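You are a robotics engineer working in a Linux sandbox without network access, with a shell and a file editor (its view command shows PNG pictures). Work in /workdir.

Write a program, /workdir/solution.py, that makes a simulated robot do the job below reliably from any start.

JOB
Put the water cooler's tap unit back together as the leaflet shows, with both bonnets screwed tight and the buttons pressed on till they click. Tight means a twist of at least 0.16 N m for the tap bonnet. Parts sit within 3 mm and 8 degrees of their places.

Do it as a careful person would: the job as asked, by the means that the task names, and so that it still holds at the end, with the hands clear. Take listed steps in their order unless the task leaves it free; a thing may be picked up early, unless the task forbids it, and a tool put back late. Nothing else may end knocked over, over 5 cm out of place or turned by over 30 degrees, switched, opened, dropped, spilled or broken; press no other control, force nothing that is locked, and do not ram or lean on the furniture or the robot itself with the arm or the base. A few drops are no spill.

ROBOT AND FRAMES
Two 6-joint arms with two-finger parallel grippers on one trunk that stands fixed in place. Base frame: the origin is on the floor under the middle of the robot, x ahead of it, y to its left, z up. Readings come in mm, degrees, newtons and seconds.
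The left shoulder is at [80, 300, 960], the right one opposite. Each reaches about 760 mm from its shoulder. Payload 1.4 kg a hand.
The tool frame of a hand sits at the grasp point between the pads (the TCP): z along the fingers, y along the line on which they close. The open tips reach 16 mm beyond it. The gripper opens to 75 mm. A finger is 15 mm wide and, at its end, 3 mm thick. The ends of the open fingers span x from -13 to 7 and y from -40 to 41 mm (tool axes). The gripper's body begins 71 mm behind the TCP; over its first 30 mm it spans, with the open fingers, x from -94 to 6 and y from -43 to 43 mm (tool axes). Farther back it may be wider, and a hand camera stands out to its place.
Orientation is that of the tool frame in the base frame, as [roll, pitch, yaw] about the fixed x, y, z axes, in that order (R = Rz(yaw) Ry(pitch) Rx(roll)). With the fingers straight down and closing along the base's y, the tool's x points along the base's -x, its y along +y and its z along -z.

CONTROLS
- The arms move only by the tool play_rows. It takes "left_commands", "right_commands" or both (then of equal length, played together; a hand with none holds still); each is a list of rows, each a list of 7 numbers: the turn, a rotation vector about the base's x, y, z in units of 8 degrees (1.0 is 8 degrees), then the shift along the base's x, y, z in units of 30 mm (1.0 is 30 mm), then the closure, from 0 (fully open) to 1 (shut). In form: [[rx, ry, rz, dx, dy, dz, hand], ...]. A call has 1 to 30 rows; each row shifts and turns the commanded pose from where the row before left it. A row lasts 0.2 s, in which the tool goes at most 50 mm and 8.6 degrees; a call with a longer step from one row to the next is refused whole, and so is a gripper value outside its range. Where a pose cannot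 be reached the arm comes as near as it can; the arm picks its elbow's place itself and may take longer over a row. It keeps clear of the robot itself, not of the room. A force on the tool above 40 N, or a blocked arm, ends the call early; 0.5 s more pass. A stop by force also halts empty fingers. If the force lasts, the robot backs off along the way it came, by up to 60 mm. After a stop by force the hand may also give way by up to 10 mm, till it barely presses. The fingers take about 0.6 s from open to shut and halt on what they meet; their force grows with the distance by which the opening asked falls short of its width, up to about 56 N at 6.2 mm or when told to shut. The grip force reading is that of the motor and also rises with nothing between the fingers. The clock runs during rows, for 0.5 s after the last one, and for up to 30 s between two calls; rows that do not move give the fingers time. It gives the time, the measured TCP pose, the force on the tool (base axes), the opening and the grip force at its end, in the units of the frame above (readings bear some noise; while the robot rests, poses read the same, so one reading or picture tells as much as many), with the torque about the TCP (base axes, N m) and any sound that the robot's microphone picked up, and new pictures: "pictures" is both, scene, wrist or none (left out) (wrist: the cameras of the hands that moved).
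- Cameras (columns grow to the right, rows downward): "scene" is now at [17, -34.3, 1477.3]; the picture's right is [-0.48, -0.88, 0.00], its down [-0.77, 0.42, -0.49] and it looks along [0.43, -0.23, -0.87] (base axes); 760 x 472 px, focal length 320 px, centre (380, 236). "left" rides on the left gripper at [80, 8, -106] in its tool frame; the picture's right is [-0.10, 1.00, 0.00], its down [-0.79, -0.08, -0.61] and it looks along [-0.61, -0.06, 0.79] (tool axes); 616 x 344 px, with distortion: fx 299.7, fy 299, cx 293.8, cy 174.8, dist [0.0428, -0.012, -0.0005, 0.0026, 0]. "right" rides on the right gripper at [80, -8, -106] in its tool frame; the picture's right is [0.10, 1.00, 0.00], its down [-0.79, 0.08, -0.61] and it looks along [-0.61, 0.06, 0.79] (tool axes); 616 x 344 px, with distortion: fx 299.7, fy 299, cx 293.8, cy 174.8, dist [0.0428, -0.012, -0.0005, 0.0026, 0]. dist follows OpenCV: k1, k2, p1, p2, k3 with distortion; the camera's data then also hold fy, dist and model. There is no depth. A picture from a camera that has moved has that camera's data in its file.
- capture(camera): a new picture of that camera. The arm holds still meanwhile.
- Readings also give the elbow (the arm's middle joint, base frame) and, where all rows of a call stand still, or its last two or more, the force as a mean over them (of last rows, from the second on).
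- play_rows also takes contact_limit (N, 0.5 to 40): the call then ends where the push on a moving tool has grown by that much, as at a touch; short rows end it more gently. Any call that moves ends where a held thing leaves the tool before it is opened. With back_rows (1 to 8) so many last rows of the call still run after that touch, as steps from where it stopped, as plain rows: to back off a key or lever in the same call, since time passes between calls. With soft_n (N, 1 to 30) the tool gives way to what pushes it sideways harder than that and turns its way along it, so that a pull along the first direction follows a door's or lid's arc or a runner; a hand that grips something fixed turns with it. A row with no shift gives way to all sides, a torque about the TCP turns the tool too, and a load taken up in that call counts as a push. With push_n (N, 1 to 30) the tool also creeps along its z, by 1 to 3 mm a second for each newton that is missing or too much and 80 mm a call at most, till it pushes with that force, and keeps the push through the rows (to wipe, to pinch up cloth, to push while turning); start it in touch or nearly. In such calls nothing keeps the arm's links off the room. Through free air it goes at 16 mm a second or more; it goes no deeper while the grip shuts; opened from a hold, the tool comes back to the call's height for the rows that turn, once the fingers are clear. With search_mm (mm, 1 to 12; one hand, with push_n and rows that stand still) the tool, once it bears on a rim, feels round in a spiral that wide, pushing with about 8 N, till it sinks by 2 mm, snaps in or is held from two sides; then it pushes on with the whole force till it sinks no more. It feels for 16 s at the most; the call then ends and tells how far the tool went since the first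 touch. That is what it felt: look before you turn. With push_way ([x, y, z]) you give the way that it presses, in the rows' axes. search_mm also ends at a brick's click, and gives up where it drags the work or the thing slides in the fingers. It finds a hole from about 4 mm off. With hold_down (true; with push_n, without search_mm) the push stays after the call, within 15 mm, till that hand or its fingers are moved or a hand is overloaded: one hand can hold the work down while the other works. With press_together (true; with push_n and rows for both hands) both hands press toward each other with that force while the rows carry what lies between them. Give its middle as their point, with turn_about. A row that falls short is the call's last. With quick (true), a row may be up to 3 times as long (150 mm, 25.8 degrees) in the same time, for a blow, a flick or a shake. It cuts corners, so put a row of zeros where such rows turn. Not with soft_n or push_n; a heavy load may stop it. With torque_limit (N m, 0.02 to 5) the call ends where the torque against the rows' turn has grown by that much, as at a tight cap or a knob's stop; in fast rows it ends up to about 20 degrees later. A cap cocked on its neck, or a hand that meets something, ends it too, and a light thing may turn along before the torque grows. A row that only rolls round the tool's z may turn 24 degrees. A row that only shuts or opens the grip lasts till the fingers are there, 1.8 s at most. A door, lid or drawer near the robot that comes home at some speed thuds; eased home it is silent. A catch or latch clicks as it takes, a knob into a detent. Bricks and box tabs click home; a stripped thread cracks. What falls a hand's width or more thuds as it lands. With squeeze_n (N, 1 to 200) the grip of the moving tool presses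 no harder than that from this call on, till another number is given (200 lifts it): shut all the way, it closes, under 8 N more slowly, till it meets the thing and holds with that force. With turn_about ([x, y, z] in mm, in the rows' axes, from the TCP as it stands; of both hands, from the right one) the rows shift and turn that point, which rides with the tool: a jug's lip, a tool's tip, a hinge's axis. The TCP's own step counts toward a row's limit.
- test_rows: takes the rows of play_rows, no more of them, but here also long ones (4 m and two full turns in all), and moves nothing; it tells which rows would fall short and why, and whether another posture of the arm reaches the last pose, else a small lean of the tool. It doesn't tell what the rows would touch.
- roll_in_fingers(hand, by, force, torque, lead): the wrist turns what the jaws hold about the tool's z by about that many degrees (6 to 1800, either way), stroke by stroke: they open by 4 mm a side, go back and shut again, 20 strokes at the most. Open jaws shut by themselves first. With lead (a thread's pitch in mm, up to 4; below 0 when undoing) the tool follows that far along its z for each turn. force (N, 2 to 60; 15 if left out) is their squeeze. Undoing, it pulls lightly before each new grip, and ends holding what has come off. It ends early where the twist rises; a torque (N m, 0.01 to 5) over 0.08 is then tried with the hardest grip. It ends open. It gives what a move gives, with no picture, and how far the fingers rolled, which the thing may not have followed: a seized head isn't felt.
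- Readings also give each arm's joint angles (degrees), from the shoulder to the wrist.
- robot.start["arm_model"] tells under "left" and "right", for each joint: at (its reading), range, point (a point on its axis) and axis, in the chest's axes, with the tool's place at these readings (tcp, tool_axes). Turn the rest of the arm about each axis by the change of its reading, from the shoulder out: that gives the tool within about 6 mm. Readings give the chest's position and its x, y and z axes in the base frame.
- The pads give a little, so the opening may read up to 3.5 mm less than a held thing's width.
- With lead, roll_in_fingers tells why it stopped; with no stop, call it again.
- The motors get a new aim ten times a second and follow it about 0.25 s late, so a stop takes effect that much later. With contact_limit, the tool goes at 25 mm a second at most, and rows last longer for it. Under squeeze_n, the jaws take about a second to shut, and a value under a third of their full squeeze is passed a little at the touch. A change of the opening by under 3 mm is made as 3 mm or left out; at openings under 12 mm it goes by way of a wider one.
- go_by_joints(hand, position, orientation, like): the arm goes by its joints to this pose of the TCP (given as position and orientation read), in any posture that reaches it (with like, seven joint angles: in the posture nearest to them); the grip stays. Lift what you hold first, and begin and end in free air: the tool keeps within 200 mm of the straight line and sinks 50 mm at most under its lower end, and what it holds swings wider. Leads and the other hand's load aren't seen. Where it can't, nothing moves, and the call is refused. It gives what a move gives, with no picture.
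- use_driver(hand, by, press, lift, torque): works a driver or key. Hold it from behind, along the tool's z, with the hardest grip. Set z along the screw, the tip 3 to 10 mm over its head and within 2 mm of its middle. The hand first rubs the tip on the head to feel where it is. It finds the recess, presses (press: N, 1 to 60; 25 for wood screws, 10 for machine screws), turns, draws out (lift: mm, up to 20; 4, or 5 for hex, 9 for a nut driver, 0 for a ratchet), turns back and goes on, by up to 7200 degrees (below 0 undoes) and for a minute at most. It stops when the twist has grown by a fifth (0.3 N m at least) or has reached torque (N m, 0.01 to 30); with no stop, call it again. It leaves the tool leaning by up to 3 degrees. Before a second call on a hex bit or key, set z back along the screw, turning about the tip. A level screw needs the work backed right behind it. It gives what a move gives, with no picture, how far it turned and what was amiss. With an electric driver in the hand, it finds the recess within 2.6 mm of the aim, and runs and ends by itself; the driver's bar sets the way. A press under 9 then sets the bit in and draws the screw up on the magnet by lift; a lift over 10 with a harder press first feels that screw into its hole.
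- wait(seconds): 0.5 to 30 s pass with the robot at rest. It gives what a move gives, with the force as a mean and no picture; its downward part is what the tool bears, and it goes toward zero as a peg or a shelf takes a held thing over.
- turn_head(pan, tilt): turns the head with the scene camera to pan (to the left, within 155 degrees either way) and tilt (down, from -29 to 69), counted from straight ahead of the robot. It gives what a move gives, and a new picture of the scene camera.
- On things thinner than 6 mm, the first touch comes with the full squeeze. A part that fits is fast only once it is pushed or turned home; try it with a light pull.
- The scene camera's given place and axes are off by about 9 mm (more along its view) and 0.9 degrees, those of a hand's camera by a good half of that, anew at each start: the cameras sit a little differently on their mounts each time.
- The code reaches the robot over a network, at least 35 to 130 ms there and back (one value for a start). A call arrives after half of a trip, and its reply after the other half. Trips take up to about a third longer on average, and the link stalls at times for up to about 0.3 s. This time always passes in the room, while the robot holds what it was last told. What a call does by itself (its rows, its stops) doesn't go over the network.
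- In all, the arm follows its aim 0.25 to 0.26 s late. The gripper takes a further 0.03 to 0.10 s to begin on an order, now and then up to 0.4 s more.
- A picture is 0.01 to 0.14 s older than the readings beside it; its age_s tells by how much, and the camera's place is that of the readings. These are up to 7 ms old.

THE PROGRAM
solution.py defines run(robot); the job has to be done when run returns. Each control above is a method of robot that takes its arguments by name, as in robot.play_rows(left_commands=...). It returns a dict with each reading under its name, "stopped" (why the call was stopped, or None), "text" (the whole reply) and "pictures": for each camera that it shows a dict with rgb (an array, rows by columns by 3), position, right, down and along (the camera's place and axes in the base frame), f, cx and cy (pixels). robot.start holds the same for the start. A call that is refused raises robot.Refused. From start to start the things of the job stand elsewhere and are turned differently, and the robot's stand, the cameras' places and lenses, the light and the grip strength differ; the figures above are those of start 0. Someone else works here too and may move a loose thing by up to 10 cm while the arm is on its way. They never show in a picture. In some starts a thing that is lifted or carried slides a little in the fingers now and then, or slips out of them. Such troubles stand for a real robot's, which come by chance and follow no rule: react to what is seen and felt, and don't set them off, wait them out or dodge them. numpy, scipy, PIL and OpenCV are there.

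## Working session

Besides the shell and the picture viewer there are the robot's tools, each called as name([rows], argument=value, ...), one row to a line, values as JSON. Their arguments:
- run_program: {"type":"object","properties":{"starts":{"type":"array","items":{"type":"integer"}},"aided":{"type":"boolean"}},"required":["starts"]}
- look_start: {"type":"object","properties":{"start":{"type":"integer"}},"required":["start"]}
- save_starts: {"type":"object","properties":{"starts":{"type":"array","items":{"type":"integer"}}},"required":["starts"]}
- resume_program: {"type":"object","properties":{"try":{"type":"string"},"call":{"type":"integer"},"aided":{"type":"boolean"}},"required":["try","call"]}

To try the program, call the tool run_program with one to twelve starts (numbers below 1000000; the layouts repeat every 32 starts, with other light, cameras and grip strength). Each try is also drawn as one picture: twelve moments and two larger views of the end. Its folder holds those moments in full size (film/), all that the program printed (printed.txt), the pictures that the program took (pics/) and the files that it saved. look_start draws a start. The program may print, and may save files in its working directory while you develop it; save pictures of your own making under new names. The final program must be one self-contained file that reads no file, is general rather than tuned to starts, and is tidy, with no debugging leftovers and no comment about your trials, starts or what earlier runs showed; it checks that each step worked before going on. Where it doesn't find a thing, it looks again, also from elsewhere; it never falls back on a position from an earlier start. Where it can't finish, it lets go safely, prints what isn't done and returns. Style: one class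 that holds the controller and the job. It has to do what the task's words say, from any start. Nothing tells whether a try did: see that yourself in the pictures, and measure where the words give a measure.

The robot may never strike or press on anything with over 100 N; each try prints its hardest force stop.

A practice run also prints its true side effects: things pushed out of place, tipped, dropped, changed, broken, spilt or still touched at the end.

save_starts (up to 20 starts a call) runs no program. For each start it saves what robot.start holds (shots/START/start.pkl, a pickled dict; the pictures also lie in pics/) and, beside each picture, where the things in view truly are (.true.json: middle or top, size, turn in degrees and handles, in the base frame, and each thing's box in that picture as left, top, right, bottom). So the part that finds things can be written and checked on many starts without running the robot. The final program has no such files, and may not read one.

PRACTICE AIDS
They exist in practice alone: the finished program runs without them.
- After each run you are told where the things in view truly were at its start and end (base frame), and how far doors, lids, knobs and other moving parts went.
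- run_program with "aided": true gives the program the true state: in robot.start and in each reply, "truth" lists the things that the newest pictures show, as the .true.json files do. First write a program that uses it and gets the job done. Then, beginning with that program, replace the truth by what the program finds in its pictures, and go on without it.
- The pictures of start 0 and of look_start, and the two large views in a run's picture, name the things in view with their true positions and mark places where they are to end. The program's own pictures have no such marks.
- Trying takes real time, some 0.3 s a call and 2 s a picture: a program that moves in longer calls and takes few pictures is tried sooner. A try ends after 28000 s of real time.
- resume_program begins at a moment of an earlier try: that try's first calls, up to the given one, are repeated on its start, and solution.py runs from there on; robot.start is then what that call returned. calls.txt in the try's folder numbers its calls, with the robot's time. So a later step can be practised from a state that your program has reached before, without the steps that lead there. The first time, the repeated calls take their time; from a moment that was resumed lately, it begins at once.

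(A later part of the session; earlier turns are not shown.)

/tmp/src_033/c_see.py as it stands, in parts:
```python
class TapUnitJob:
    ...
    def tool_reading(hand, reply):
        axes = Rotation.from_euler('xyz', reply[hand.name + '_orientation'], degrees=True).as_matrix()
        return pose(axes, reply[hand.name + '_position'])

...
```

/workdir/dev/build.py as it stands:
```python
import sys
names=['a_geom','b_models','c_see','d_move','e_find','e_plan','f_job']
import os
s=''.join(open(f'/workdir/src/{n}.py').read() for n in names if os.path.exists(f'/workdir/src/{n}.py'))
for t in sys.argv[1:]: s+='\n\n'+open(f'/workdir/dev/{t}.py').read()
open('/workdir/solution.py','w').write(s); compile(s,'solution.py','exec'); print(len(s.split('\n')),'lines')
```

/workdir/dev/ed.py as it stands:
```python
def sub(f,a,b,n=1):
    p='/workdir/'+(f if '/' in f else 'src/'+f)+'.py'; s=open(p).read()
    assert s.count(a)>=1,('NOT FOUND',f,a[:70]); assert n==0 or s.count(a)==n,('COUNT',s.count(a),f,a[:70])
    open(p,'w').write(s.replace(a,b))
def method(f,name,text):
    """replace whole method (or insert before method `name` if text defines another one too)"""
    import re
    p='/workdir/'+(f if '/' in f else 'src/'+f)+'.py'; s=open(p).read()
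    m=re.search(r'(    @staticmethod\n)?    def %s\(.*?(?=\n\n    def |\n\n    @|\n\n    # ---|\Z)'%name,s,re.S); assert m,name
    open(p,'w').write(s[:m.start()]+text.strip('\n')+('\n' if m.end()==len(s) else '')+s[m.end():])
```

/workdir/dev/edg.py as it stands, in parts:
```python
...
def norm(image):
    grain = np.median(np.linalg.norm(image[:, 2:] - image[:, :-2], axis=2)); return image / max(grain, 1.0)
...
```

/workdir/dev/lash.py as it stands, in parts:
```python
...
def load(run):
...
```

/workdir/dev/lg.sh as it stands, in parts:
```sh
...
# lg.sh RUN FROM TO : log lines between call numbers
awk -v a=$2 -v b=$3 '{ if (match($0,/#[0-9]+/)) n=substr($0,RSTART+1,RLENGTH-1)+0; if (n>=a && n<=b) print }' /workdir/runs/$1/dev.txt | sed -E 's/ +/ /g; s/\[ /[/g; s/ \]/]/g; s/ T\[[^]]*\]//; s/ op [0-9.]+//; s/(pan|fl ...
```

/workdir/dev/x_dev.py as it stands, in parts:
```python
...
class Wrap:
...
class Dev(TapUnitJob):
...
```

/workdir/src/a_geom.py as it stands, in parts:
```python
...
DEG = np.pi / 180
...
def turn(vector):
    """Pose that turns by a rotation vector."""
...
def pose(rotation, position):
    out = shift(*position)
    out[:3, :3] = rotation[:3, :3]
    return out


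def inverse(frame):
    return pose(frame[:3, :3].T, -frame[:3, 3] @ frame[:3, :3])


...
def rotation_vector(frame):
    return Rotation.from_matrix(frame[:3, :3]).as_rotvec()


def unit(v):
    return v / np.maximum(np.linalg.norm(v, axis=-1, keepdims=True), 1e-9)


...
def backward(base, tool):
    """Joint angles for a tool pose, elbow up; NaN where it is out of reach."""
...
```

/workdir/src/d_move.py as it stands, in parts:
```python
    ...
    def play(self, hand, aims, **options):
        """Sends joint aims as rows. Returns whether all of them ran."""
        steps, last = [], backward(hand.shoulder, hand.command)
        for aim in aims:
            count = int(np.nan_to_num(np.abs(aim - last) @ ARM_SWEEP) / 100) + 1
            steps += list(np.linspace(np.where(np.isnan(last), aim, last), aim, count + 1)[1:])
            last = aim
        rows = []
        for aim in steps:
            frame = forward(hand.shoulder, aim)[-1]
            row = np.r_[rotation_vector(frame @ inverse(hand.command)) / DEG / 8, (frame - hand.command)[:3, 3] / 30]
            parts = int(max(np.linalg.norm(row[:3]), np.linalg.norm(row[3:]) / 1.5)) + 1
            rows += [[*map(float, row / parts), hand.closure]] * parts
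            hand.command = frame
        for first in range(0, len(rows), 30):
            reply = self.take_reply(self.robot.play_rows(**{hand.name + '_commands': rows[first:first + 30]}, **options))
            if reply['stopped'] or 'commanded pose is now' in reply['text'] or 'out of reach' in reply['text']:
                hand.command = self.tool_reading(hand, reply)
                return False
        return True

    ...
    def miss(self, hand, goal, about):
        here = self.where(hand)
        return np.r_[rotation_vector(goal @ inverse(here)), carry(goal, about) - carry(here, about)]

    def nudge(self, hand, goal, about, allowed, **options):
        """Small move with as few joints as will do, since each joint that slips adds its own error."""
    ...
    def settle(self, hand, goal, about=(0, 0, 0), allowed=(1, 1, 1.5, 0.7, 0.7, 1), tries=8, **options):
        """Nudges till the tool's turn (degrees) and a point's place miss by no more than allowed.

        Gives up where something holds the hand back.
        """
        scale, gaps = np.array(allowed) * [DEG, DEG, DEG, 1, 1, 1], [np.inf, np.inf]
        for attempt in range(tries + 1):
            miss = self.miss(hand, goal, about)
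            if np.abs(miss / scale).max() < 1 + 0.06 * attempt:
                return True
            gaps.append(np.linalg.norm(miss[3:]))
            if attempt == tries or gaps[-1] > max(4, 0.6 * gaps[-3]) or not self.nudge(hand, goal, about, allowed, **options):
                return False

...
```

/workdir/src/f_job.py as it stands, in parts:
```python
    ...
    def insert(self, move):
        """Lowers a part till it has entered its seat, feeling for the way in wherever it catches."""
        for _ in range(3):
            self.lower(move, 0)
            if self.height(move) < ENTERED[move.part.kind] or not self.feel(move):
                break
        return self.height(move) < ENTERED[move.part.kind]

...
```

```bash
cd /workdir; cat > /tmp/an.py <<'E'
import pickle,glob,sys,numpy as np
np.set_printoptions(precision=2,suppress=True,linewidth=200); DEG=np.pi/180
O=pickle.load(open(sys.argv[1],'rb'))
keys=list(dict.fromkeys(o[:3] for o in O))
for key in keys:
    R=np.array([o[3:] for o in O if o[:3]==key])/DEG; step,a0,aim,q0,q1,q2=R.transpose(1,0,2); s=np.sign(step)
    res=[];fr=[];still=[]
    for j in range(6):
        m=s[:,j]!=0; A=np.c_[np.ones(m.sum()),s[m,j]]; lag=(aim-q2)[m,j]; c=np.linalg.lstsq(A,lag,rcond=None)[0]; res.append(np.std(lag-A@c)); fr.append(c[1]); still.append(np.sqrt(np.mean((q2-q0)[~m,j]**2)))
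    print(key,'sd',np.array(res),'fric',np.array(fr),'still',np.array(still),'after',np.sqrt(np.mean((q2-q1)**2,0)))
E
python3 /tmp/an.py runs/035_start99/exp.pkl
```

```text
(42, 1, 0) sd [0.04 0.24 0.51 0.48 0.13 0.22] fric [0.22 0.84 0.13 0.2  0.41 0.08] still [0.06 0.12 0.38 0.2  0.08 0.07] after [0.04 0.09 0.19 0.13 0.07 0.05]
(42, 1, 2) sd [0.   0.25 0.57 0.34 0.07 0.09] fric [0.31 0.8  0.34 0.47 0.38 0.39] still [0.05 0.13 0.55 0.4  0.06 0.07] after [0.02 0.08 0.17 0.13 0.08 0.05]
(42, 3, 0) sd [0.06 0.22 0.63 0.45 0.11 0.17] fric [0.29 0.67 0.24 0.24 0.37 0.36] still [0.04 0.15 0.32 0.42 0.07 0.09] after [0.04 0.08 0.18 0.12 0.06 0.06]
(42, 3, 2) sd [0.02 0.2  0.39 0.28 0.14 0.09] fric [ 0.21  0.56 -0.08  0.33  0.34  0.22] still [0.05 0.1  0.32 0.44 0.07 0.07] after [0.02 0.05 0.11 0.08 0.05 0.03]
(42, 8, 1) sd [0.15 0.16 0.43 0.31 0.27 0.12] fric [0.23 0.72 0.09 0.18 0.44 0.35] still [0.11 0.13 0.64 0.27 0.2  0.08] after [0.02 0.07 0.15 0.11 0.07 0.03]
(85, 1, 0) sd [0.12 0.25 0.27 0.26 0.13 0.07] fric [0.24 0.68 0.33 0.29 0.25 0.23] still [0.2  0.04 0.08 0.14 0.14 0.12] after [0.03 0.04 0.11 0.06 0.05 0.03]
(85, 1, 2) sd [0.05 0.17 0.22 0.19 0.22 0.08] fric [0.24 0.63 0.33 0.17 0.23 0.25] still [0.2  0.07 0.16 0.1  0.14 0.1 ] after [0.01 0.03 0.05 0.05 0.01 0.02]
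(85, 3, 0) sd [0.06 0.15 0.21 0.18 0.18 0.09] fric [0.24 0.7  0.21 0.26 0.32 0.27] still [0.23 0.11 0.1  0.3  0.19 0.17] after [0.02 0.04 0.07 0.07 0.04 0.03]
(85, 3, 2) sd [0.08 0.19 0.25 0.21 0.1  0.11] fric [0.28 0.6  0.3  0.5  0.35 0.26] still [0.25 0.07 0.15 0.17 0.21 0.13] after [0.02 0.07 0.07 0.04 0.03 0.04]
(85, 8, 1) sd [0.04 0.13 0.4  0.2  0.04 0.07] fric [0.36 0.64 0.34 0.29 0.33 0.29] still [0.42 0.2  0.51 0.4  0.35 0.3 ] after [0.01 0.03 0.06 0.06 0.02 0.04]
```

```bash
cd /workdir; cat > /tmp/an2.py <<'E'
import pickle,glob,sys,numpy as np
np.set_printoptions(precision=2,suppress=True,linewidth=200); DEG=np.pi/180
O=pickle.load(open(sys.argv[1],'rb'))
for key in ((42,1,2),(85,8,1)):
    R=np.array([o[3:] for o in O if o[:3]==key])/DEG; step,a0,aim,q0,q1,q2=R.transpose(1,0,2)
    for k in range(len(R)): print('step',step[k,:5],'mv',(q2-q0)[k,:5],'lag',(aim-q2)[k,:5])
    print()
E
python3 /tmp/an2.py runs/035_start99/exp.pkl
```

```text
step [-0.   -0.61  0.39  0.61  0.26] mv [-0.12 -0.87  2.15  0.01  0.21] lag [ 0.12 -0.29 -1.31  0.96  0.35]
step [-0.35  0.63 -0.7  -0.34 -0.  ] mv [-0.28  0.41 -0.75 -0.27  0.02] lag [-0.29  0.77 -0.4  -0.43 -0.02]
step [ 0.   -0.   -0.88  0.32 -0.54] mv [ 0.07 -0.18 -0.49  0.44 -0.44] lag [-0.07  0.18 -0.85  0.24 -0.4 ]
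step [-0.   -0.86 -0.36  0.8   0.  ] mv [ 0.06 -0.55 -0.25  0.65  0.1 ] lag [-0.06 -0.87 -0.56  0.51 -0.1 ]
step [ 0.   -0.   -0.53 -0.    0.  ] mv [ 0.04  0.08 -0.08 -0.21 -0.02] lag [-0.04 -0.08 -0.89  0.21  0.02]
step [-0.    0.89 -0.    0.89 -0.  ] mv [ 0.01  0.37  0.7   0.44 -0.03] lag [-0.01  1.07 -0.7   0.81  0.03]
step [ 0.    0.74 -0.    0.66  0.  ] mv [-0.03  0.53  0.8   0.59  0.01] lag [ 0.03  0.76 -0.8   0.43 -0.01]
step [ 0.   -0.   -0.69 -0.6   0.  ] mv [-0.02  0.15 -1.34 -0.26 -0.08] lag [ 0.02 -0.15  0.2  -0.7   0.08]
step [ 0.   -0.   -0.36 -0.82  0.  ] mv [ 0.02 -0.03 -0.44 -1.16  0.14] lag [-0.02  0.03 -0.37 -0.03 -0.14]
step [ 0.   -0.61 -0.37 -0.29 -0.  ] mv [-0.02 -0.48  0.13 -1.06 -0.02] lag [ 0.02 -0.68 -0.96  0.41  0.02]
step [-0.    0.    0.66  0.63  0.  ] mv [ 0.    0.08  1.05  0.83 -0.04] lag [-0.   -0.08  0.06  0.16  0.04]
step [ 0.    0.   -0.    0.26  0.  ] mv [-0.05 -0.01  0.25  0.22 -0.02] lag [ 0.05  0.01 -0.25  0.4   0.02]
step [-0.   -0.   -0.   -0.37  0.44] mv [-0.07  0.01 -0.16 -0.37  0.25] lag [ 0.07 -0.01  0.16 -0.36  0.5 ]
step [-0.    0.   -0.42 -0.   -0.  ] mv [-0.    0.09 -1.23  0.53 -0.  ] lag [ 0.   -0.09  0.37 -0.53  0.  ]
step [-0.   -0.72  0.62 -0.83 -0.  ] mv [ 0.02 -0.16  0.32 -0.35  0.03] lag [-0.02 -1.11  0.75 -0.84 -0.03]
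step [ 0.   -0.   -0.35  0.33 -0.  ] mv [-0.01 -0.28 -0.07  0.4   0.09] lag [ 0.01  0.28 -0.72  0.29 -0.09]
step [-0.   -0.   -0.5   0.65  0.68] mv [-0.    0.27 -0.75  0.75  0.7 ] lag [ 0.   -0.27 -0.21  0.26  0.28]
step [-0.   -0.   -0.55  0.74  0.  ] mv [ 0.04  0.   -0.03  0.23 -0.03] lag [-0.04 -0.   -0.97  0.87  0.03]
step [ 0.32 -0.   -0.25 -0.37  0.  ] mv [ 0.21 -0.07 -0.74 -0.11 -0.05] lag [ 0.33  0.07  0.04 -0.62  0.05]
step [-0.   -0.    0.68 -0.74  0.  ] mv [-0.08  0.08  0.46 -0.58  0.01] lag [ 0.08 -0.08  0.68 -0.52 -0.01]
step [-0.    0.    0.39 -0.74 -0.33] mv [-0.04  0.04 -0.04 -0.01 -0.26] lag [ 0.04 -0.04  0.88 -1.09 -0.37]
step [-0.   -0.   -0.36 -0.8   0.  ] mv [ 0.02 -0.14  0.02 -0.87  0.05] lag [-0.02  0.14 -0.83 -0.3  -0.05]

step [-0.   -0.35  0.   -0.   -0.  ] mv [ 0.25 -0.13 -0.08  0.2  -0.03] lag [-0.25 -0.77  0.08 -0.2   0.03]
step [-0.   -0.65  0.53 -0.   -0.  ] mv [ 0.29 -0.49  0.73  0.3   0.09] lag [-0.29 -0.7   0.25 -0.3  -0.09]
step [-0.69  0.    0.37 -0.66 -0.52] mv [-0.24  0.04  0.69 -0.67 -0.2 ] lag [-0.67 -0.04  0.13 -0.35 -0.63]
step [-0.   -0.    0.54 -0.39 -0.  ] mv [ 0.47 -0.04  0.8  -0.49  0.44] lag [-0.47  0.04  0.19 -0.26 -0.44]
step [-0.   -0.83  0.    0.55 -0.37] mv [ 0.37 -0.3  -0.17  1.02  0.03] lag [-0.37 -1.08  0.17 -0.11 -0.7 ]
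step [-0.    0.    0.61 -0.   -0.  ] mv [ 0.38 -0.16  1.15 -0.15  0.31] lag [-0.38  0.16 -0.09  0.15 -0.31]
step [-0.    0.68 -0.4  -0.   -0.  ] mv [ 0.35  0.89 -0.35  0.16  0.15] lag [-0.35  0.34 -0.5  -0.16 -0.15]
step [-0.   -0.    0.   -0.66 -0.42] mv [ 0.52  0.26 -0.45 -0.34 -0.05] lag [-0.52 -0.26  0.45 -0.68 -0.67]
step [-0.   -0.47 -0.   -0.7  -0.  ] mv [ 0.47 -0.03 -0.65 -0.44  0.46] lag [-0.47 -0.99  0.65 -0.63 -0.46]
step [-0.   -0.    0.39  0.76 -0.  ] mv [0.5  0.05 0.37 1.23 0.58] lag [-0.5  -0.05  0.47 -0.11 -0.58]
step [-0.   -0.    0.31 -0.   -0.  ] mv [0.34 0.09 0.12 0.56 0.22] lag [-0.34 -0.09  0.64 -0.56 -0.22]
step [-0.   -0.37 -0.71 -0.5  -0.  ] mv [ 0.46  0.04 -1.62  0.1   0.55] lag [-0.46 -0.96  0.47 -0.97 -0.55]
step [-0.   -0.    0.41 -0.67 -0.87] mv [ 0.4   0.04  0.04 -0.23 -0.55] lag [-0.4  -0.04  0.81 -0.8  -0.62]
step [-0.   -0.    0.51 -0.4  -0.  ] mv [ 0.34  0.1   0.07 -0.05  0.31] lag [-0.34 -0.1   0.89 -0.71 -0.31]
step [-0.   -0.    0.   -0.79 -0.  ] mv [ 0.41  0.25 -0.82 -0.28  0.16] lag [-0.41 -0.25  0.82 -0.87 -0.16]
step [-0.   -0.63  0.77 -0.   -0.  ] mv [ 0.35 -0.1   0.05  0.54  0.07] lag [-0.35 -1.08  1.18 -0.54 -0.07]
step [-0.61 -0.    0.39 -0.54 -0.  ] mv [-0.11  0.11 -0.02 -0.2   0.47] lag [-0.72 -0.11  0.86 -0.7  -0.47]
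step [-0.   -0.    0.47 -0.7  -0.  ] mv [ 0.35  0.37 -0.11 -0.06  0.04] lag [-0.35 -0.37  1.03 -1.   -0.04]
step [-0.   -0.    0.61 -0.58 -0.  ] mv [ 0.52  0.23  0.05 -0.28  0.4 ] lag [-0.52 -0.23  1.01 -0.65 -0.4 ]
step [-0.83 -0.    0.41 -0.   -0.  ] mv [-0.28  0.27 -0.03  0.54  0.27] lag [-0.77 -0.27  0.89 -0.54 -0.27]
step [-0.38 -0.    0.66 -0.   -0.45] mv [ 0.11  0.21  0.14  0.5  -0.03] lag [-0.71 -0.21  0.96 -0.5  -0.71]
step [-0. -0.  0. -0. -0.] mv [ 0.56  0.29 -0.5   0.36  0.53] lag [-0.56 -0.29  0.5  -0.36 -0.53]
```

```bash
cd /workdir; cat > dev/x_e5.py <<'E'
def run(robot):
    np.set_printoptions(precision=2)
    j=Dev(Wrap(robot)); h=j.hands[0]; rng=np.random.default_rng(0); out=[]
    q=np.array([0,15,85,45,10,0])*DEG; j.play(h,np.linspace(h.joints,q,25)[1:])
    def rows(R): return robot.play_rows(left_commands=[[*map(float,r),0.0] for r in R])
    v=np.array([.5,.5,.5,.5,.5,.5]); J=lambda r: backward(h.shoulder,j.tool_reading(h,r))/DEG
    def ref(tag,n=1):
        for k in range(n):
            rows([v,v]); r=rows([-v,-v]); print(tag,J(r),r['left_position'],r['left_force'])
    ref('A',6)
    for k in range(5): r=rows([[0,0,0,0.004,0.004,0.004]]*30)
    print('B',r['left_position']); rows([[0,0,0,-.6,-.6,-.6]]); ref('B',2)
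    for t in range(4):
        for k in range(4):
            a=rng.normal(0,.05,(15,6)); a[:,:3]=0; rows(np.vstack([a,-a[::-1]]))
        ref('C')
    for t in range(4):
        for k in range(4):
            a=rng.normal(0,.05,(15,6)); a[:,3:]=0; rows(np.vstack([a,-a[::-1]]))
        ref('D')
    for t in range(4):
        for k in range(4): rows(np.zeros((30,6)))
        ref('E')
    for t in range(4):
        for k in range(10): rows([v*.1]); rows([-v*.1])
        ref('F')
E
python3 dev/build.py x_dev x_e5
```

```text
2273 lines
```

run_program(starts=[99], aided=true)

```text
start 99: the program ran to its end; ended at 481 s after 183 calls; force stops 0; side effects: none; picture: runs/036_start99/film.png
truly, at the start (base frame, mm): tap seal middle [509.0, 278.0, 751.0], turned 89.0 degrees; tap plunger middle [447.0, 260.0, 766.0], turned -39.0 degrees; tap spring middle [539.0, 167.0, 748.0], turned 172.0 degrees; tap seal middle [428.0, -245.0, 751.0], turned 59.0 degrees; tap plunger middle [633.0, -214.0, 766.0], turned 75.0 degrees; drip pan middle [436.0, 57.0, 752.0], turned 44.0 degrees; drip float middle [692.0, -293.0, 752.0], turned -91.0 degrees; drip grille middle [435.0, -125.0, 755.0], turned -90.0 degrees; tap bonnet middle [607.0, 261.0, 757.0], turned -90.0 degrees; blue tap button middle [646.0, 144.0, 748.0], turned 122.0 degrees; tap bonnet middle [368.0, -287.0, 757.0], turned 39.0 degrees; grey tap button middle [524.0, -151.0, 748.0], turned -98.0 degrees; cup tube middle [458.0, -515.0, 805.0], turned -90.0 degrees; cup tube middle [602.0, -515.0, 805.0], turned -90.0 degrees; yellow plug middle [439.0, 477.0, 745.0], turned -90.0 degrees; cooler tap unit middle [610.0, -20.0, 829.0], turned -90.0 degrees
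truly, at the end (base frame, mm): tap seal middle [509.0, 278.0, 751.0], turned 89.0 degrees; tap plunger middle [447.0, 260.0, 766.0], turned -39.0 degrees; tap spring middle [539.0, 167.0, 748.0], turned 172.0 degrees; tap seal middle [428.0, -245.0, 751.0], turned 59.0 degrees; tap plunger middle [633.0, -214.0, 766.0], turned 75.0 degrees; drip pan middle [436.0, 57.0, 752.0], turned 44.0 degrees; drip float middle [692.0, -293.0, 752.0], turned -91.0 degrees; drip grille middle [435.0, -125.0, 755.0], turned -90.0 degrees; tap bonnet middle [607.0, 261.0, 757.0], turned -90.0 degrees; blue tap button middle [646.0, 144.0, 748.0], turned 122.0 degrees; tap bonnet middle [368.0, -287.0, 757.0], turned 39.0 degrees; grey tap button middle [524.0, -151.0, 748.0], turned -98.0 degrees; cup tube middle [458.0, -515.0, 805.0], turned -90.0 degrees; yellow plug middle [439.0, 477.0, 745.0], turned -90.0 degrees; cooler tap unit middle [610.0, -20.0, 829.0], turned -90.0 degrees; cup tube middle [602.0, -515.0, 805.0], turned -90.0 degrees
A [-0.17 15.59 84.63 45.02  9.53 -0.39] [502.1, 270.9, 1009.4] [-0.5, -1.2, -0.3]
A [-0.09 15.6  84.75 44.9   9.73 -0.24] [502.1, 271.0, 1008.8] [1.6, -0.6, 0.4]
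A [-0.29 15.44 84.45 45.28  9.39 -0.16] [501.6, 270.5, 1011.0] [3.0, 0.7, 1.3]
A [-0.06 15.66 84.24 45.44  9.44 -0.38] [502.0, 272.0, 1010.5] [0.5, -0.5, -0.5]
A [-0.09 15.69 84.41 45.26  9.83 -0.25] [502.0, 270.7, 1009.7] [1.5, 0.0, 0.9]
A [ 0.03 15.53 84.62 45.3   9.59 -0.31] [501.1, 272.3, 1009.4] [2.0, -0.3, 0.0]
B [513.6, 284.0, 1028.3]
B [-0.46 14.74 86.19 44.13  9.05 -0.8 ] [499.1, 269.7, 1007.4] [1.8, 0.5, -0.4]
B [-0.52 14.92 85.94 44.52  9.23 -0.69] [498.6, 268.8, 1007.0] [1.7, -0.1, 1.0]
C [-0.44 14.9  86.39 44.22  9.44 -0.53] [498.1, 269.0, 1005.0] [1.2, 0.2, -0.1]
C [-0.35 14.78 86.12 44.38  9.52 -0.71] [498.4, 269.3, 1007.3] [1.6, -0.3, 1.4]
C [-0.52 14.95 85.83 44.32  9.59 -0.6 ] [499.7, 267.9, 1008.0] [1.8, 1.3, 0.1]
C [-0.4  14.98 85.84 44.38  9.6  -0.58] [499.5, 268.8, 1007.6] [2.3, 0.2, 1.1]
D [-0.41 15.11 85.75 44.64  9.5  -0.59] [499.0, 269.0, 1006.7] [1.3, -0.2, 0.5]
D [-0.58 15.11 85.69 44.57  9.3  -0.74] [499.4, 268.1, 1007.1] [2.3, 0.2, 1.2]
D [-0.51 14.95 86.26 44.15  9.23 -0.84] [498.9, 268.8, 1005.5] [1.7, -0.2, 0.3]
D [-0.32 15.   85.88 44.41  9.43 -0.68] [499.4, 269.8, 1007.1] [1.5, 0.8, 1.3]
E [-0.4  15.07 85.75 44.49  9.3  -0.59] [499.6, 269.6, 1007.2] [1.8, 0.1, 0.6]
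E [-0.6  14.8  86.1  44.17  9.03 -0.83] [499.3, 268.7, 1007.5] [1.6, 0.4, 0.9]
E [-0.51 14.93 86.   44.37  9.2  -0.59] [499.0, 269.1, 1006.8] [2.4, -0.2, 0.3]
E [-0.58 14.61 86.46 43.99  9.44 -0.81] [498.4, 267.7, 1007.1] [-0.2, -0.6, -1.0]
F [-0.67 14.81 85.92 44.56  9.1  -0.73] [498.4, 268.0, 1007.9] [2.2, 0.7, 0.9]
F [-0.69 14.97 85.85 44.36  9.15 -0.66] [499.5, 267.8, 1007.4] [1.1, -0.2, 1.2]
F [-0.63 14.82 86.13 44.25  9.28 -0.61] [498.8, 267.9, 1007.1] [0.4, -0.2, 1.1]
F [-0.57 15.02 85.66 44.6   9.5  -0.73] [499.3, 267.6, 1008.0] [1.8, -0.5, 0.6]
```

```bash
cd /workdir; cat > dev/x_e5.py <<'E'
def run(robot):
    np.set_printoptions(precision=2)
    j=Dev(Wrap(robot)); h=j.hands[0]; rng=np.random.default_rng(0); out=[]
    q=np.array([0,10,80,40,25,20])*DEG; j.play(h,np.linspace(h.joints,q,25)[1:])
    def rows(R): return robot.play_rows(left_commands=[[*map(float,r),0.0] for r in R])
    v=np.array([.5,.5,.5,.5,.5,.5])*np.array([1,0,0,1,1,1])
    def ref():
        T=[]
        for k in range(3):
            rows([v,v]); r=rows([-v,-v]); T.append(j.tool_reading(h,r))
        return pose(Rotation.from_matrix([t[:3,:3] for t in T]).mean().as_matrix(),np.mean(T,0)[:3,3]),r
    A,r=ref(); print(r['left_orientation'],r['text'][:600])
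    for row in ([.004,0,0,0,0,0],[.009,0,0,0,0,0],[0,.0055,0,0,0,0],[0,0,.0055,0,0,0],[0,0,0,.0014,.0019,-.0047],[.0005,0,0,0,0,0]):
        row=np.array(row)
        for k in range(5): r=rows([row]*30)
        rows([-75*row]*2); B,r=ref(); print(row*np.r_[8,8,8,30,30,30]*150,'->',rotation_vector(B@inverse(A))/DEG,(B-A)[:3,3],r['left_orientation']); A=B
    print(robot.test_rows(left_commands=[[.0012,.0034,.0056,.0012,.0034,.0056,0]]*3))
E
python3 dev/build.py x_dev x_e5
```

```text
2264 lines
```

run_program(starts=[99], aided=true)

```text
start 99: the program ran to its end; ended at 257 s after 80 calls; force stops 0; side effects: none; picture: runs/037_start99/film.png
truly, at the start (base frame, mm): tap seal middle [509.0, 278.0, 751.0], turned 89.0 degrees; tap plunger middle [447.0, 260.0, 766.0], turned -39.0 degrees; tap spring middle [539.0, 167.0, 748.0], turned 172.0 degrees; tap seal middle [428.0, -245.0, 751.0], turned 59.0 degrees; tap plunger middle [633.0, -214.0, 766.0], turned 75.0 degrees; drip pan middle [436.0, 57.0, 752.0], turned 44.0 degrees; drip float middle [692.0, -293.0, 752.0], turned -91.0 degrees; drip grille middle [435.0, -125.0, 755.0], turned -90.0 degrees; tap bonnet middle [607.0, 261.0, 757.0], turned -90.0 degrees; blue tap button middle [646.0, 144.0, 748.0], turned 122.0 degrees; tap bonnet middle [368.0, -287.0, 757.0], turned 39.0 degrees; grey tap button middle [524.0, -151.0, 748.0], turned -98.0 degrees; cup tube middle [458.0, -515.0, 805.0], turned -90.0 degrees; cup tube middle [602.0, -515.0, 805.0], turned -90.0 degrees; yellow plug middle [439.0, 477.0, 745.0], turned -90.0 degrees; cooler tap unit middle [610.0, -20.0, 829.0], turned -90.0 degrees
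truly, at the end (base frame, mm): tap seal middle [509.0, 278.0, 751.0], turned 89.0 degrees; tap plunger middle [447.0, 260.0, 766.0], turned -39.0 degrees; tap spring middle [539.0, 167.0, 748.0], turned 172.0 degrees; tap seal middle [428.0, -245.0, 751.0], turned 59.0 degrees; tap plunger middle [633.0, -214.0, 766.0], turned 75.0 degrees; drip pan middle [436.0, 57.0, 752.0], turned 44.0 degrees; drip float middle [692.0, -293.0, 752.0], turned -91.0 degrees; drip grille middle [435.0, -125.0, 755.0], turned -90.0 degrees; tap bonnet middle [607.0, 261.0, 757.0], turned -90.0 degrees; blue tap button middle [646.0, 144.0, 748.0], turned 122.0 degrees; tap bonnet middle [368.0, -287.0, 757.0], turned 39.0 degrees; grey tap button middle [524.0, -151.0, 748.0], turned -98.0 degrees; cup tube middle [458.0, -515.0, 805.0], turned -90.0 degrees; cup tube middle [602.0, -515.0, 805.0], turned -90.0 degrees; cooler tap unit middle [610.0, -20.0, 829.0], turned -90.0 degrees; tap unit leaflet middle [794.0, -20.0, 973.0], turned -90.0 degrees
  6.87  6.87] [179.2, 54.7, 147.7]
[0.6 0.  0.  0.  0.  0. ] -> [-0.55  0.03 -0.12] [ 0.37 -1.   -0.57] [179.9, 54.9, 148.0]
{'stopped': None, 'text': 'every row is in reach', 'every row is in reach': '', 'truth': [{'name': 'tap seal', 'centre': [509.0, 278.0, 751.0], 'size': [18.0, 18.0, 22.0], 'yaw': 89.0, 'tilt': 0, 'foot_top_z': [740.0, 762.0]}, {'name': 'tap plunger', 'centre': [447.0, 260.0, 766.0], 'size': [17.0, 17.0, 53.0], 'yaw': -39.0, 'tilt': 0, 'foot_top_z': [740.0, 793.0]}, {'name': 'tap spring', 'centre': [539.0, 167.0, 748.0], 'size': [13.0, 13.0, 17.0], 'yaw': 172.0, 'tilt': 0, 'foot_top_z': [740.0, 757.0]}, {'name': 'tap seal', 'centre': [428.0, -245.0, 751.0], 'size': [18.0, 18.0, 22.0], 'yaw': 59.0, 'tilt': 0, 'foot_top_z':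 [740.0, 762.0]}, {'name': 'tap plunger', 'centre': [633.0, -214.0, 766.0], 'size': [17.0, 17.0, 53.0], 'yaw': 75.0, 'tilt': 0, 'foot_top_z': [740.0, 793.0]}, {'name': 'drip pan', 'centre': [436.0, 57.0, 752.0], 'size': [170.0, 58.0, 24.0], 'yaw': 44.0, 'tilt': 0, 'foot_top_z': [740.0, 764.0]}, {'name': 'drip float', 'centre': [692.0, -293.0, 752.0], 'size': [22.0, 22.0, 24.0], 'yaw': -91.0, 'tilt': 0, 'foot_top_z': [740.0, 764.0]}, {'name': 'drip grille', 'centre': [435.0, -125.0, 755.0], 'size': [170.0, 58.0, 9.0], 'yaw': -90.0, 'tilt': 0, 'foot_top_z': [750.0, 759.0]}, {'name': 'tap bonnet', 'centre': [607.0, 261.0, 757.0], 'size': [35.0, 35.0, 46.0], 'yaw': -90.0, 'tilt': 90, 'foot_top_z': [740.0, 775.0]}, {'name': 'blue tap button', 'centre': [646.0, 144.0, 748.0], 'size': [26.0, 26.0, 17.0], 'yaw': 122.0, 'tilt': 0, 'foot_top_z': [740.0, 757.0]}, {'name': 'tap bonnet', 'centre': [368.0, -287.0, 757.0], 'size': [35.0, 35.0, 46.0], 'yaw': 39.0, 'tilt': 90, 'foot_top_z': [740.0, 775.0]}, {'name': 'grey tap button', 'centre': [524.0, -151.0, 748.0], 'size': [26.0, 26.0, 17.0], 'yaw': -98.0, 'tilt': 0, 'foot_top_z': [740.0, 757.0]}, {'name': 'cup tube', 'centre': [458.0, -515.0, 805.0], 'size': [92.0, 92.0, 130.0], 'yaw': -90.0, 'tilt': 0, 'foot_top_z': [740.0, 870.0]}, {'name': 'cup tube', 'centre': [602.0, -515.0, 805.0], 'size': [92.0, 92.0, 130.0], 'yaw': -90.0, 'tilt': 0, 'foot_top_z': [740.0, 870.0]}, {'name': 'cooler tap unit', 'centre': [610.0, -20.0, 829.0], 'size': [200.0, 130.0, 178.0], 'yaw': -90.0, 'tilt': 0, 'foot_top_z': [740.0, 918.0]}, {'name': 'tap unit leaflet', 'centre': [794.0, -20.0, 973.0], 'size': [420.0, 193.0, 265.0], 'yaw': -90.0, 'tilt': 0, 'foot_top_z': [840.0, 1105.0]}], 'pictures': {}}
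```

```bash
cd /workdir; head -c 2000 runs/037_start99/printed.txt; cat runs/037_start99/calls.txt | sed -n '10,14p' | cut -c1-300
```

```text
[179.0, 53.7, 148.1] time_s: 12.3
left_position: [523.4, 246.3, 1098.4]
left_orientation: [179.0, 53.7, 148.1]
left_force: [2.4, 0.8, 1.1]
left_torque: [0.01, 0.04, -0.05]
left_opening: 74.9
left_finger_force: 0.0
left_joint angles: [-0.1, 10.8, 0.0, 79.0, 40.8, 65.6, -20.2]
left_elbow: [129.0, 300.0, 1219.0]
right_position: [271.1, -450.0, 1023.7]
right_orientation: [-179.2, 0.0, 179.8]
right_force: [-0.5, 0.7, -0.3]
right_torque: [0.02, -0.01, 0.0]
right_opening: 74.9
right_finger_force: 0.0
right_joint angles: [-30.1, 5.6, 0.0, 88.8, 85.2, 90.7, -29.9]
right_elbow: [99.9, -323.0, 1223.0]
left joints allow a tur
[4.8 0.  0.  0.  0.  0. ] -> [-0.25  0.08 -0.08] [-0.3   0.73 -1.07] [179.1, 53.8, 147.9]
[10.8  0.   0.   0.   0.   0. ] -> [-0.24 -0.09 -0.05] [ 0.57 -0.2   0.47] [179.5, 54.0, 148.0]
[0.  6.6 0.  0.  0.  0. ] -> [-0.2  -0.54  0.06] [-0.13 -0.2  -0.  ] [179.6, 54.4, 148.5]
[0.  0.  6.6 0.  0.  0. ] -> [-0.1  -0.09 -0.49] [-0.53 -0.13  0.17] [179.2, 54.6, 147.5]
[  0.     0.     0.     6.3    8.55 -21.15] -> [ 0.06 -0.12  0.06] [-5.63  6.87  6.87] [179.2, 54.7, 147.7]
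[0.6 0.  0.  0.  0.  0. ] -> [-0.55  0.03 -0.12] [ 0.37 -1.   -0.57] [179.9, 54.9, 148.0]
{'stopped': None, 'text': 'every row is in reach', 'every row is in reach': '', 'truth': [{'name': 'tap seal', 'centre': [509.0, 278.0, 751.0], 'size': [18.0, 18.0, 22.0], 'yaw': 89.0, 'tilt': 0, 'foot_top_z': [740.0, 762.0]}, {'name': 'tap plunger', 'centre': [447.0, 260.0, 766.0], 'size': [17.0, 17.0, 53.0], 'yaw': -39.0, 'tilt': 0, 'foot_top_z': [740.0, 793.0]}, {'name': 'tap spring', 'centre': [539.0, 167.0, 748.0], 'size': [13.0, 13.0, 17.0], 'yaw': 172.0, 'tilt': 0, 'foot_top_z': [740.0, 757.0]}, {'name': 'tap seal', 'centre': [428.0, -245.0, 751.0], 'size': [18.0, 18.0, 22.0], 'yaw': 59.0, 'tilt': 0, 'foot_top_z': [740.0, 762.0]}, {'name': 'tap plunger', 'centre': [633.0, -214.0, 766.0], 'size': [17.0, 17.0, 53.0], 'yaw': 75.0, 'tilt': 0, 'foot_top_z': [740.0, 793.0]}, {'name': 'drip pan', 'centr10 32.3 s play_rows
11 38.9 s play_rows
12 45.6 s play_rows
13 46.6 s play_rows
14 47.7 s play_rows
```

```bash
cd /workdir; python3 - <<'E'
import sys; sys.path.insert(0,'dev')
from ed import *
sub('d_move','''        """Sends joint aims as rows. Returns whether all of them ran."""''','''        """Sends joint aims as rows, in the hundredths of a degree and tenths of a mm that the robot counts.

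        Returns whether all of them ran.
        """''')
sub('d_move',"""            row = np.r_[rotation_vector(frame @ inverse(hand.command)) / DEG / 8, (frame - hand.command)[:3, 3] / 30]
            parts = int(max(np.linalg.norm(row[:3]), np.linalg.norm(row[3:]) / 1.5)) + 1
            rows += [[*map(float, row / parts), hand.closure]] * parts
            hand.command = frame
""","""            spin, step = rotation_vector(frame @ inverse(hand.command)) / DEG, (frame - hand.command)[:3, 3]
            count = int(max(np.linalg.norm(spin) / 8, np.linalg.norm(step) / 45)) + 1
            spin, step = (spin / count).round(2), (step / count).round(1)
            rows += [[*map(float, spin / 8), *map(float, step / 30), hand.closure]] * count
            hand.command = pose(turn(count * spin * DEG) @ hand.command, hand.command[:3, 3] + count * step)
""")
sub('d_move',"""        scale, gaps = np.array(allowed) * [DEG, DEG, DEG, 1, 1, 1], [np.inf, np.inf]
""","""        scale, gaps = np.array(allowed) * [DEG, DEG, DEG, 1, 1, 1], []
""")
sub('d_move',"""            gaps.append(np.linalg.norm(miss[3:]))
            if attempt == tries or gaps[-1] > max(4, 0.6 * gaps[-3]) or not self.nudge(hand, goal, about, allowed, **options):
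""","""            gaps.append(miss[3:])
            held_back = attempt > 1 and np.min(gaps[-3:] @ unit(gaps[-3])) > max(4, 0.6 * np.linalg.norm(gaps[-3]))
            if attempt == tries or held_back or not self.nudge(hand, goal, about, allowed, **options):
""")
E
awk '/CHECKPOINT spring1/,/CHECKPOINT bonnet1/' runs/034_start97/dev.txt | sed -E 's/ +/ /g; s/\[ /[/g; s/ \]/]/g; s/ T\[[^]]*\]//; s/ op [0-9.]+//; s/(pan|float|grille|seal|plunger|spring|bonnet|button)@/@/' | cut -c1-150 | grep -v "^ settle\|nudge" | sed -n '38,110p'
```

```text
 #2230 R un91 sp84 @right [-1.4 -53. 251.2] ax[0.1 0.6] y40.2 d[0.1 -0.9 0.7] t1
 #2235 L un74 un80 sp38 R un86 sp89 @right [-0.9 -52.1 236.8] ax[0.3 0.6] y40.0 d[0.6 -1. 0.3] t1
 #2248 L un81 sp75 R un87 sp69 @right [-0.4 -53.3 187.7] ax[1.4 2.4] y40.2 d[0.3 0. 0.2] t1
 HOME spring behind [-0.3 -0.3] above [-4.6 -4.5] 
 > leave_seated #2248
 !#2249 heard: thud
 #2252 L un75 sp11 sp21 R un87 sp40 sp50 UNSEEN @unit [0. -52.1 192.] ax[0. 0.] y0.0 d[0.5 -105.1 0.5] t0
 #2255 R un88 sp31 sp49 @unit [-0.6 -50.2 198.] ax[1.4 4.5] y-0.1 d[0.1 -102.5 6.5] t0
 TROUBLE #2255 the spring sits askew
 PLAN spring -1 left grasp 5 lean 42 rating 24.3 to [0. -52.1 192.] [0. 0. 1.] 1s
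 > take #2257
 #2260 L un80 sp30 sp64 @unit [1.4 -47.9 205.5] ax[2.2 7.9] y0.1 d[2.3 -99.8 13.9] t0
 #2264 L un77 sp34 sp57 @unit [0.4 -47. 198.1] ax[-2.4 4.4] y0.3 d[0.6 -99.4 6.6] t0
 #2268 L un82 sp46 sp49 @unit [0. -46.9 198.3] ax[-2.7 4.8] y0.3 d[0.1 -99.1 6.8] t0
 TROUBLE #2274 the fingers missed the spring
 PLAN spring -1 right grasp 5 lean 42 rating 24.1 to [0. -52.1 192.] [0. 0. 1.] 1s
 > take #2276
 #2279 R un94 sp39 sp45 @unit [-2. -45.6 199.] ax[-2. 4.5] y0.6 d[-1.7 -97.9 7.5] t0
 #2282 R un87 sp39 sp71 @unit [-9.6 -42.5 190.9] ax[-0.2 -2.5] y0.5 d[-9.1 -95.9 -0.6] t0
 TROUBLE #2282 the spring has moved
 PLAN spring -1 left grasp 5 lean 42 rating 24.2 to [0. -52.1 192.] [0. 0. 1.] 1s
 > take #2283
 #2286 L un85 sp27 sp43 UNSEEN @unit [-9.6 -42.5 190.9] ax[-0.2 -2.5] y0.5 d[-9.1 -95.9 -0.6] t0
 #2290 L un86 sp40 sp57 @unit [-15.3 -46.2 177.6] ax[-1.4 1.9] y0.3 d[-14.9 -98.9 -13.9] t0
 TROUBLE #2290 the spring has moved
 PLAN spring -1 left grasp 4 lean 35 rating 23.9 to [0. -52.1 192.] [0. 0. 1.] 1s
 > take #2292
 #2295 L un90 sp44 sp41 @unit [-13.1 -48.4 175.7] ax[-0.4 0.8] y0.2 d[-12.6 -101.3 -15.8] t0
 #2299 L un83 sp31 sp56 @unit [-14.6 -53.7 182.4] ax[-6. 0.8] y0.6 d[-15. -106.6 -9.1] t0
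 #2304 L un81 sp48 sp52 @unit [-15. -53.6 182.9] ax[-7.3 1.4] y0.6 d[-15.6 -106.4 -8.6] t0
 TROUBLE #2309 the fingers missed the spring
 PLAN spring -1 right grasp 5 lean 42 rating 24.0 to [0. -52.1 192.] [0. 0. 1.] 1s
 > take #2311
 #2314 R un93 sp42 sp53 @unit [-14. -54.1 182.5] ax[-7.4 1.6] y0.5 d[-14.5 -106.8 -9.] t0
 #2316 R un87 sp50 sp60 @unit [-13.8 -54.1 182.5] ax[-7.6 1.6] y0.4 d[-14.4 -106.9 -9.1] t0
 #2318 R un86 sp16 sp67 @unit [-12.5 -58.9 185.] ax[-2.8 -2.3] y0.2 d[-12.4 -112.3 -6.5] t0
 TROUBLE #2326 the fingers missed the spring
 PLAN spring -1 left grasp 5 lean 42 rating 23.9 to [0. -52.1 192.] [0. 0. 1.] 1s
 > take #2328
 #2331 L un86 sp20 sp25 UNSEEN @unit [-12.5 -58.9 185.] ax[-2.8 -2.3] y0.2 d[-12.4 -112.3 -6.5] t0
 #2334 L un84 sp21 sp30 UNSEEN @unit [-12.5 -58.9 185.] ax[-2.8 -2.3] y0.2 d[-12.4 -112.3 -6.5] t0
 #2336 L un83 sp25 sp63 @unit [-17.9 -60.1 196.8] ax[-2.9 -6.3] y-0.1 d[-17.8 -114.1 5.3] t0
 TROUBLE #2336 the spring has moved
 PLAN spring -1 left grasp 5 lean 42 rating 23.7 to [0. -52.1 192.] [0. 0. 1.] 1s
 > take #2339
 #2342 L un76 sp23 sp43 UNSEEN @unit [-17.9 -60.1 196.8] ax[-2.9 -6.3] y-0.1 d[-17.8 -114.1 5.3] t0
 #2348 L un82 sp40 sp53 @unit [-17.3 -59.5 197.5] ax[2.2 -1.6] y0.1 d[-16.4 -112.8 6.] t0
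 #2350 L un83 sp33 sp69 @unit [-18.6 -64.5 210.8] ax[6. -2.5] y-0.7 d[-17.2 -117.9 19.3] t0
 TROUBLE #2350 the spring has moved
 PLAN spring -1 left grasp 5 lean 42 rating 23.8 to [-0. -52.1 192.] [0. 0. 1.] 1s
 > take #2352
 #2355 L un89 sp33 sp43 UNSEEN @unit [-18.6 -64.5 210.8] ax[6. -2.5] y-0.7 d[-17.2 -117.9 19.3] t0
 #2358 L un87 sp37 sp49 @unit [-15.9 -65.2 219.1] ax[8.4 -2.3] y-0.9 d[-14.1 -118.5 27.6] t0
 #2361 L un85 sp25 sp46 UNSEEN @unit [-16. -65.2 219.2] ax[8.4 -2.3] y-0.9 d[-14.2 -118.6 27.6] t0
 TROUBLE #2365 the fingers missed the spring
 PLAN spring -1 left grasp 5 lean 42 rating 23.7 to [-0. -52.1 192.] [0. 0. 1.] 1s
 > take #2367
 #2370 L un99 sp05 sp18 UNSEEN @unit [-16. -65.2 219.2] ax[8.4 -2.3] y-0.9 d[-14.2 -118.6 27.7] t0
 #2373 L un84 sp07 sp19 UNSEEN @unit [-16. -65.2 219.2] ax[8.4 -2.3] y-0.9 d[-14.2 -118.6 27.7] t0
 #2376 L un78 sp24 sp49 @unit [-17.9 -64.3 235.7] ax[2.9 -6.2] y-0.6 d[-16.9 -118.2 44.2] t0
 TROUBLE #2376 the spring has moved
 PLAN spring -1 left grasp 5 lean 42 rating 23.8 to [0. -52.1 192.] [0. 0. 1.] 1s
 > take #2378
 #2381 L un87 sp33 sp58 @unit [-16.6 -69.2 247.7] ax[2. -16.4] y0.2 d[-15.8 -124.7 55.9] t0
 TROUBLE #2381 the spring has moved
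 PLAN spring -1 left grasp 5 lean 42 rating 23.8 to [0. -52.1 192.] [0. 0. 1.] 1s
 > take #2382
 #2385 L un97 sp25 sp67 @unit [-14. -69.8 254.2] ax[11.2 -9.2] y0.9 d[-11.8 -124.2 62.5] t0
 #2389 L un93 sp35 sp47 @unit [-13.5 -70.3 253.5] ax[11.9 -8.9] y0.7 d[-11.2 -124.7 61.8] t0
 #2394 L un91 sp18 sp69 @unit [-11. -66.5 266.4] ax[24.6 2.8] y0.6 d[-6.8 -119.1 74.1] t0
 TROUBLE #2394 the spring has moved
 PLAN spring -1 left grasp 7 lean 53 rating 23.0 to [0. -52.1 192.] [0. 0. 1.] 1s
 > take #2397
```

```bash
cd /workdir; for k in pan float grille seal plunger spring button; do echo == $k; grep -h -A2 "> leave_seated" runs/03[1-4]*/dev.txt | grep "$k@unit" | sed -E "s/un[0-9]+ //g; s/ +/ /g; s/ (blue |grey )?$k@.*d\[/ [/; s/^ #[0-9]+ //; s/ t[0-9]+$//" | awk '{printf "%s | ",$0} END{print ""}' | sed -E "s/${k:0:2}//g; s/\[[^]]*\]//g; s/ +/ /g" | cut -c1-900; done
```

```text
== pan
L 89 R 53 | L 87 R 68 | L 78 R 73 | L R 63 | L 67 R 57 | L 69 R 53 | L 72 R 61 | L R 69 | L 61 R 71 | L 68 R 53 | L 62 R 93 | L 64 47 R 41 75 | L 67 R 71 | L 61 R 92 | L 71 R 73 | L 69 R 75 | L 60 45 R 48 73 | L 90 R 83 | 
== float
L pa63 76 R pa33 97 | L pa69 78 R pa53 95 | L pa46 43 51 R pa32 89 86 | L pa38 91 R pa46 71 | L pa45 70 R pa44 97 | L pa74 36 44 R pa24 98 99 | L pa53 86 R pa26 90 | L pa46 83 91 R pa53 67 67 | L pa12 42 52 R pa66 80 79 | L pa85 89 R pa50 97 | L pa41 88 R pa59 70 | L pa14 97 86 R pa70 33 57 | L pa11 86 84 R pa71 62 61 | L pa03 95 R pa77 80 | L pa64 70 60 R pa26 63 81 | L pa43 98 R pa80 81 | L pa92 79 R pa50 88 | 
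== grille
L 93 R 99 | L 99 R 99 | L 94 R 99 | L 95 R 99 | L 96 R 89 | L 75 R 96 | L 97 R 99 | L 93 R | L 99 R 95 | L 99 R 94 | L 90 R 99 | L 87 R 97 | L 98 R 95 | L 83 R 98 | 
== seal
L 99 R 75 | L 88 R 81 | L 86 R 95 | L 99 R 74 | L 86 R 95 | L 87 R 99 | L 99 R 87 | L 85 R 96 | L 99 R 64 | L 96 R 76 | L 86 R 99 | L 86 R 99 | L 77 R 99 | L 82 R 99 | L 99 R 88 | L 93 R 84 | L 89 R 99 | L 99 R 82 | L 90 R 99 | L 82 R 99 | L 99 R 79 | 
== plunger
L 78 R 91 | L 91 R 85 | L 88 R 82 | L 90 R 62 | L 94 R 84 | L 97 R 71 | L 91 R 93 | L 89 R 99 | L 78 R 88 | L 88 R 86 | L 74 R 97 | L 90 R 93 | L 98 R 90 | L 69 R 86 | L 71 67 R 73 79 | L 81 R 90 | L 81 R 90 | L 80 R 70 | L 42 39 R 32 55 UNSEEN | R 41 51 UNSEEN | L 93 R 96 | L 65 73 R 73 80 | 
== spring
L pl92 78 R pl84 67 | L pl78 89 R pl82 78 | L pl75 59 R pl82 88 | L pl75 86 R pl94 76 | L pl89 76 R pl95 60 | L pl97 81 R pl61 73 | L pl89 71 R pl81 45 | L pl87 55 61 R pl69 42 52 | L pl96 88 R pl84 61 | L pl84 76 R pl89 83 | L pl92 88 R pl87 52 | L pl86 76 R pl84 79 | L pl72 64 R pl89 88 | L pl76 74 R pl89 54 | L pl68 76 R pl86 71 | L pl57 58 R pl75 84 | L pl92 69 R pl85 54 | L 11 21 R 40 50 UNSEEN | L pl73 68 R pl86 48 | L pl65 54 R pl50 67 | 
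== button
L bl99 R bl99 | L gr58 R gr98 | L bl93 R bl99 | L gr99 R gr82 | L bl99 R bl95 | L gr98 R gr93 | L bl90 R bl94 | L gr92 R gr88 | L bl99 R bl99 | L gr99 R gr91 | L bl87 R bl97 | L gr89 R gr99 | L bl81 R bl95 | L gr70 R gr90 | L bl99 R bl99 | L gr73 R gr95 | L bl97 R bl99 | L bl99 R bl99 | L gr70 R gr96 | 
```

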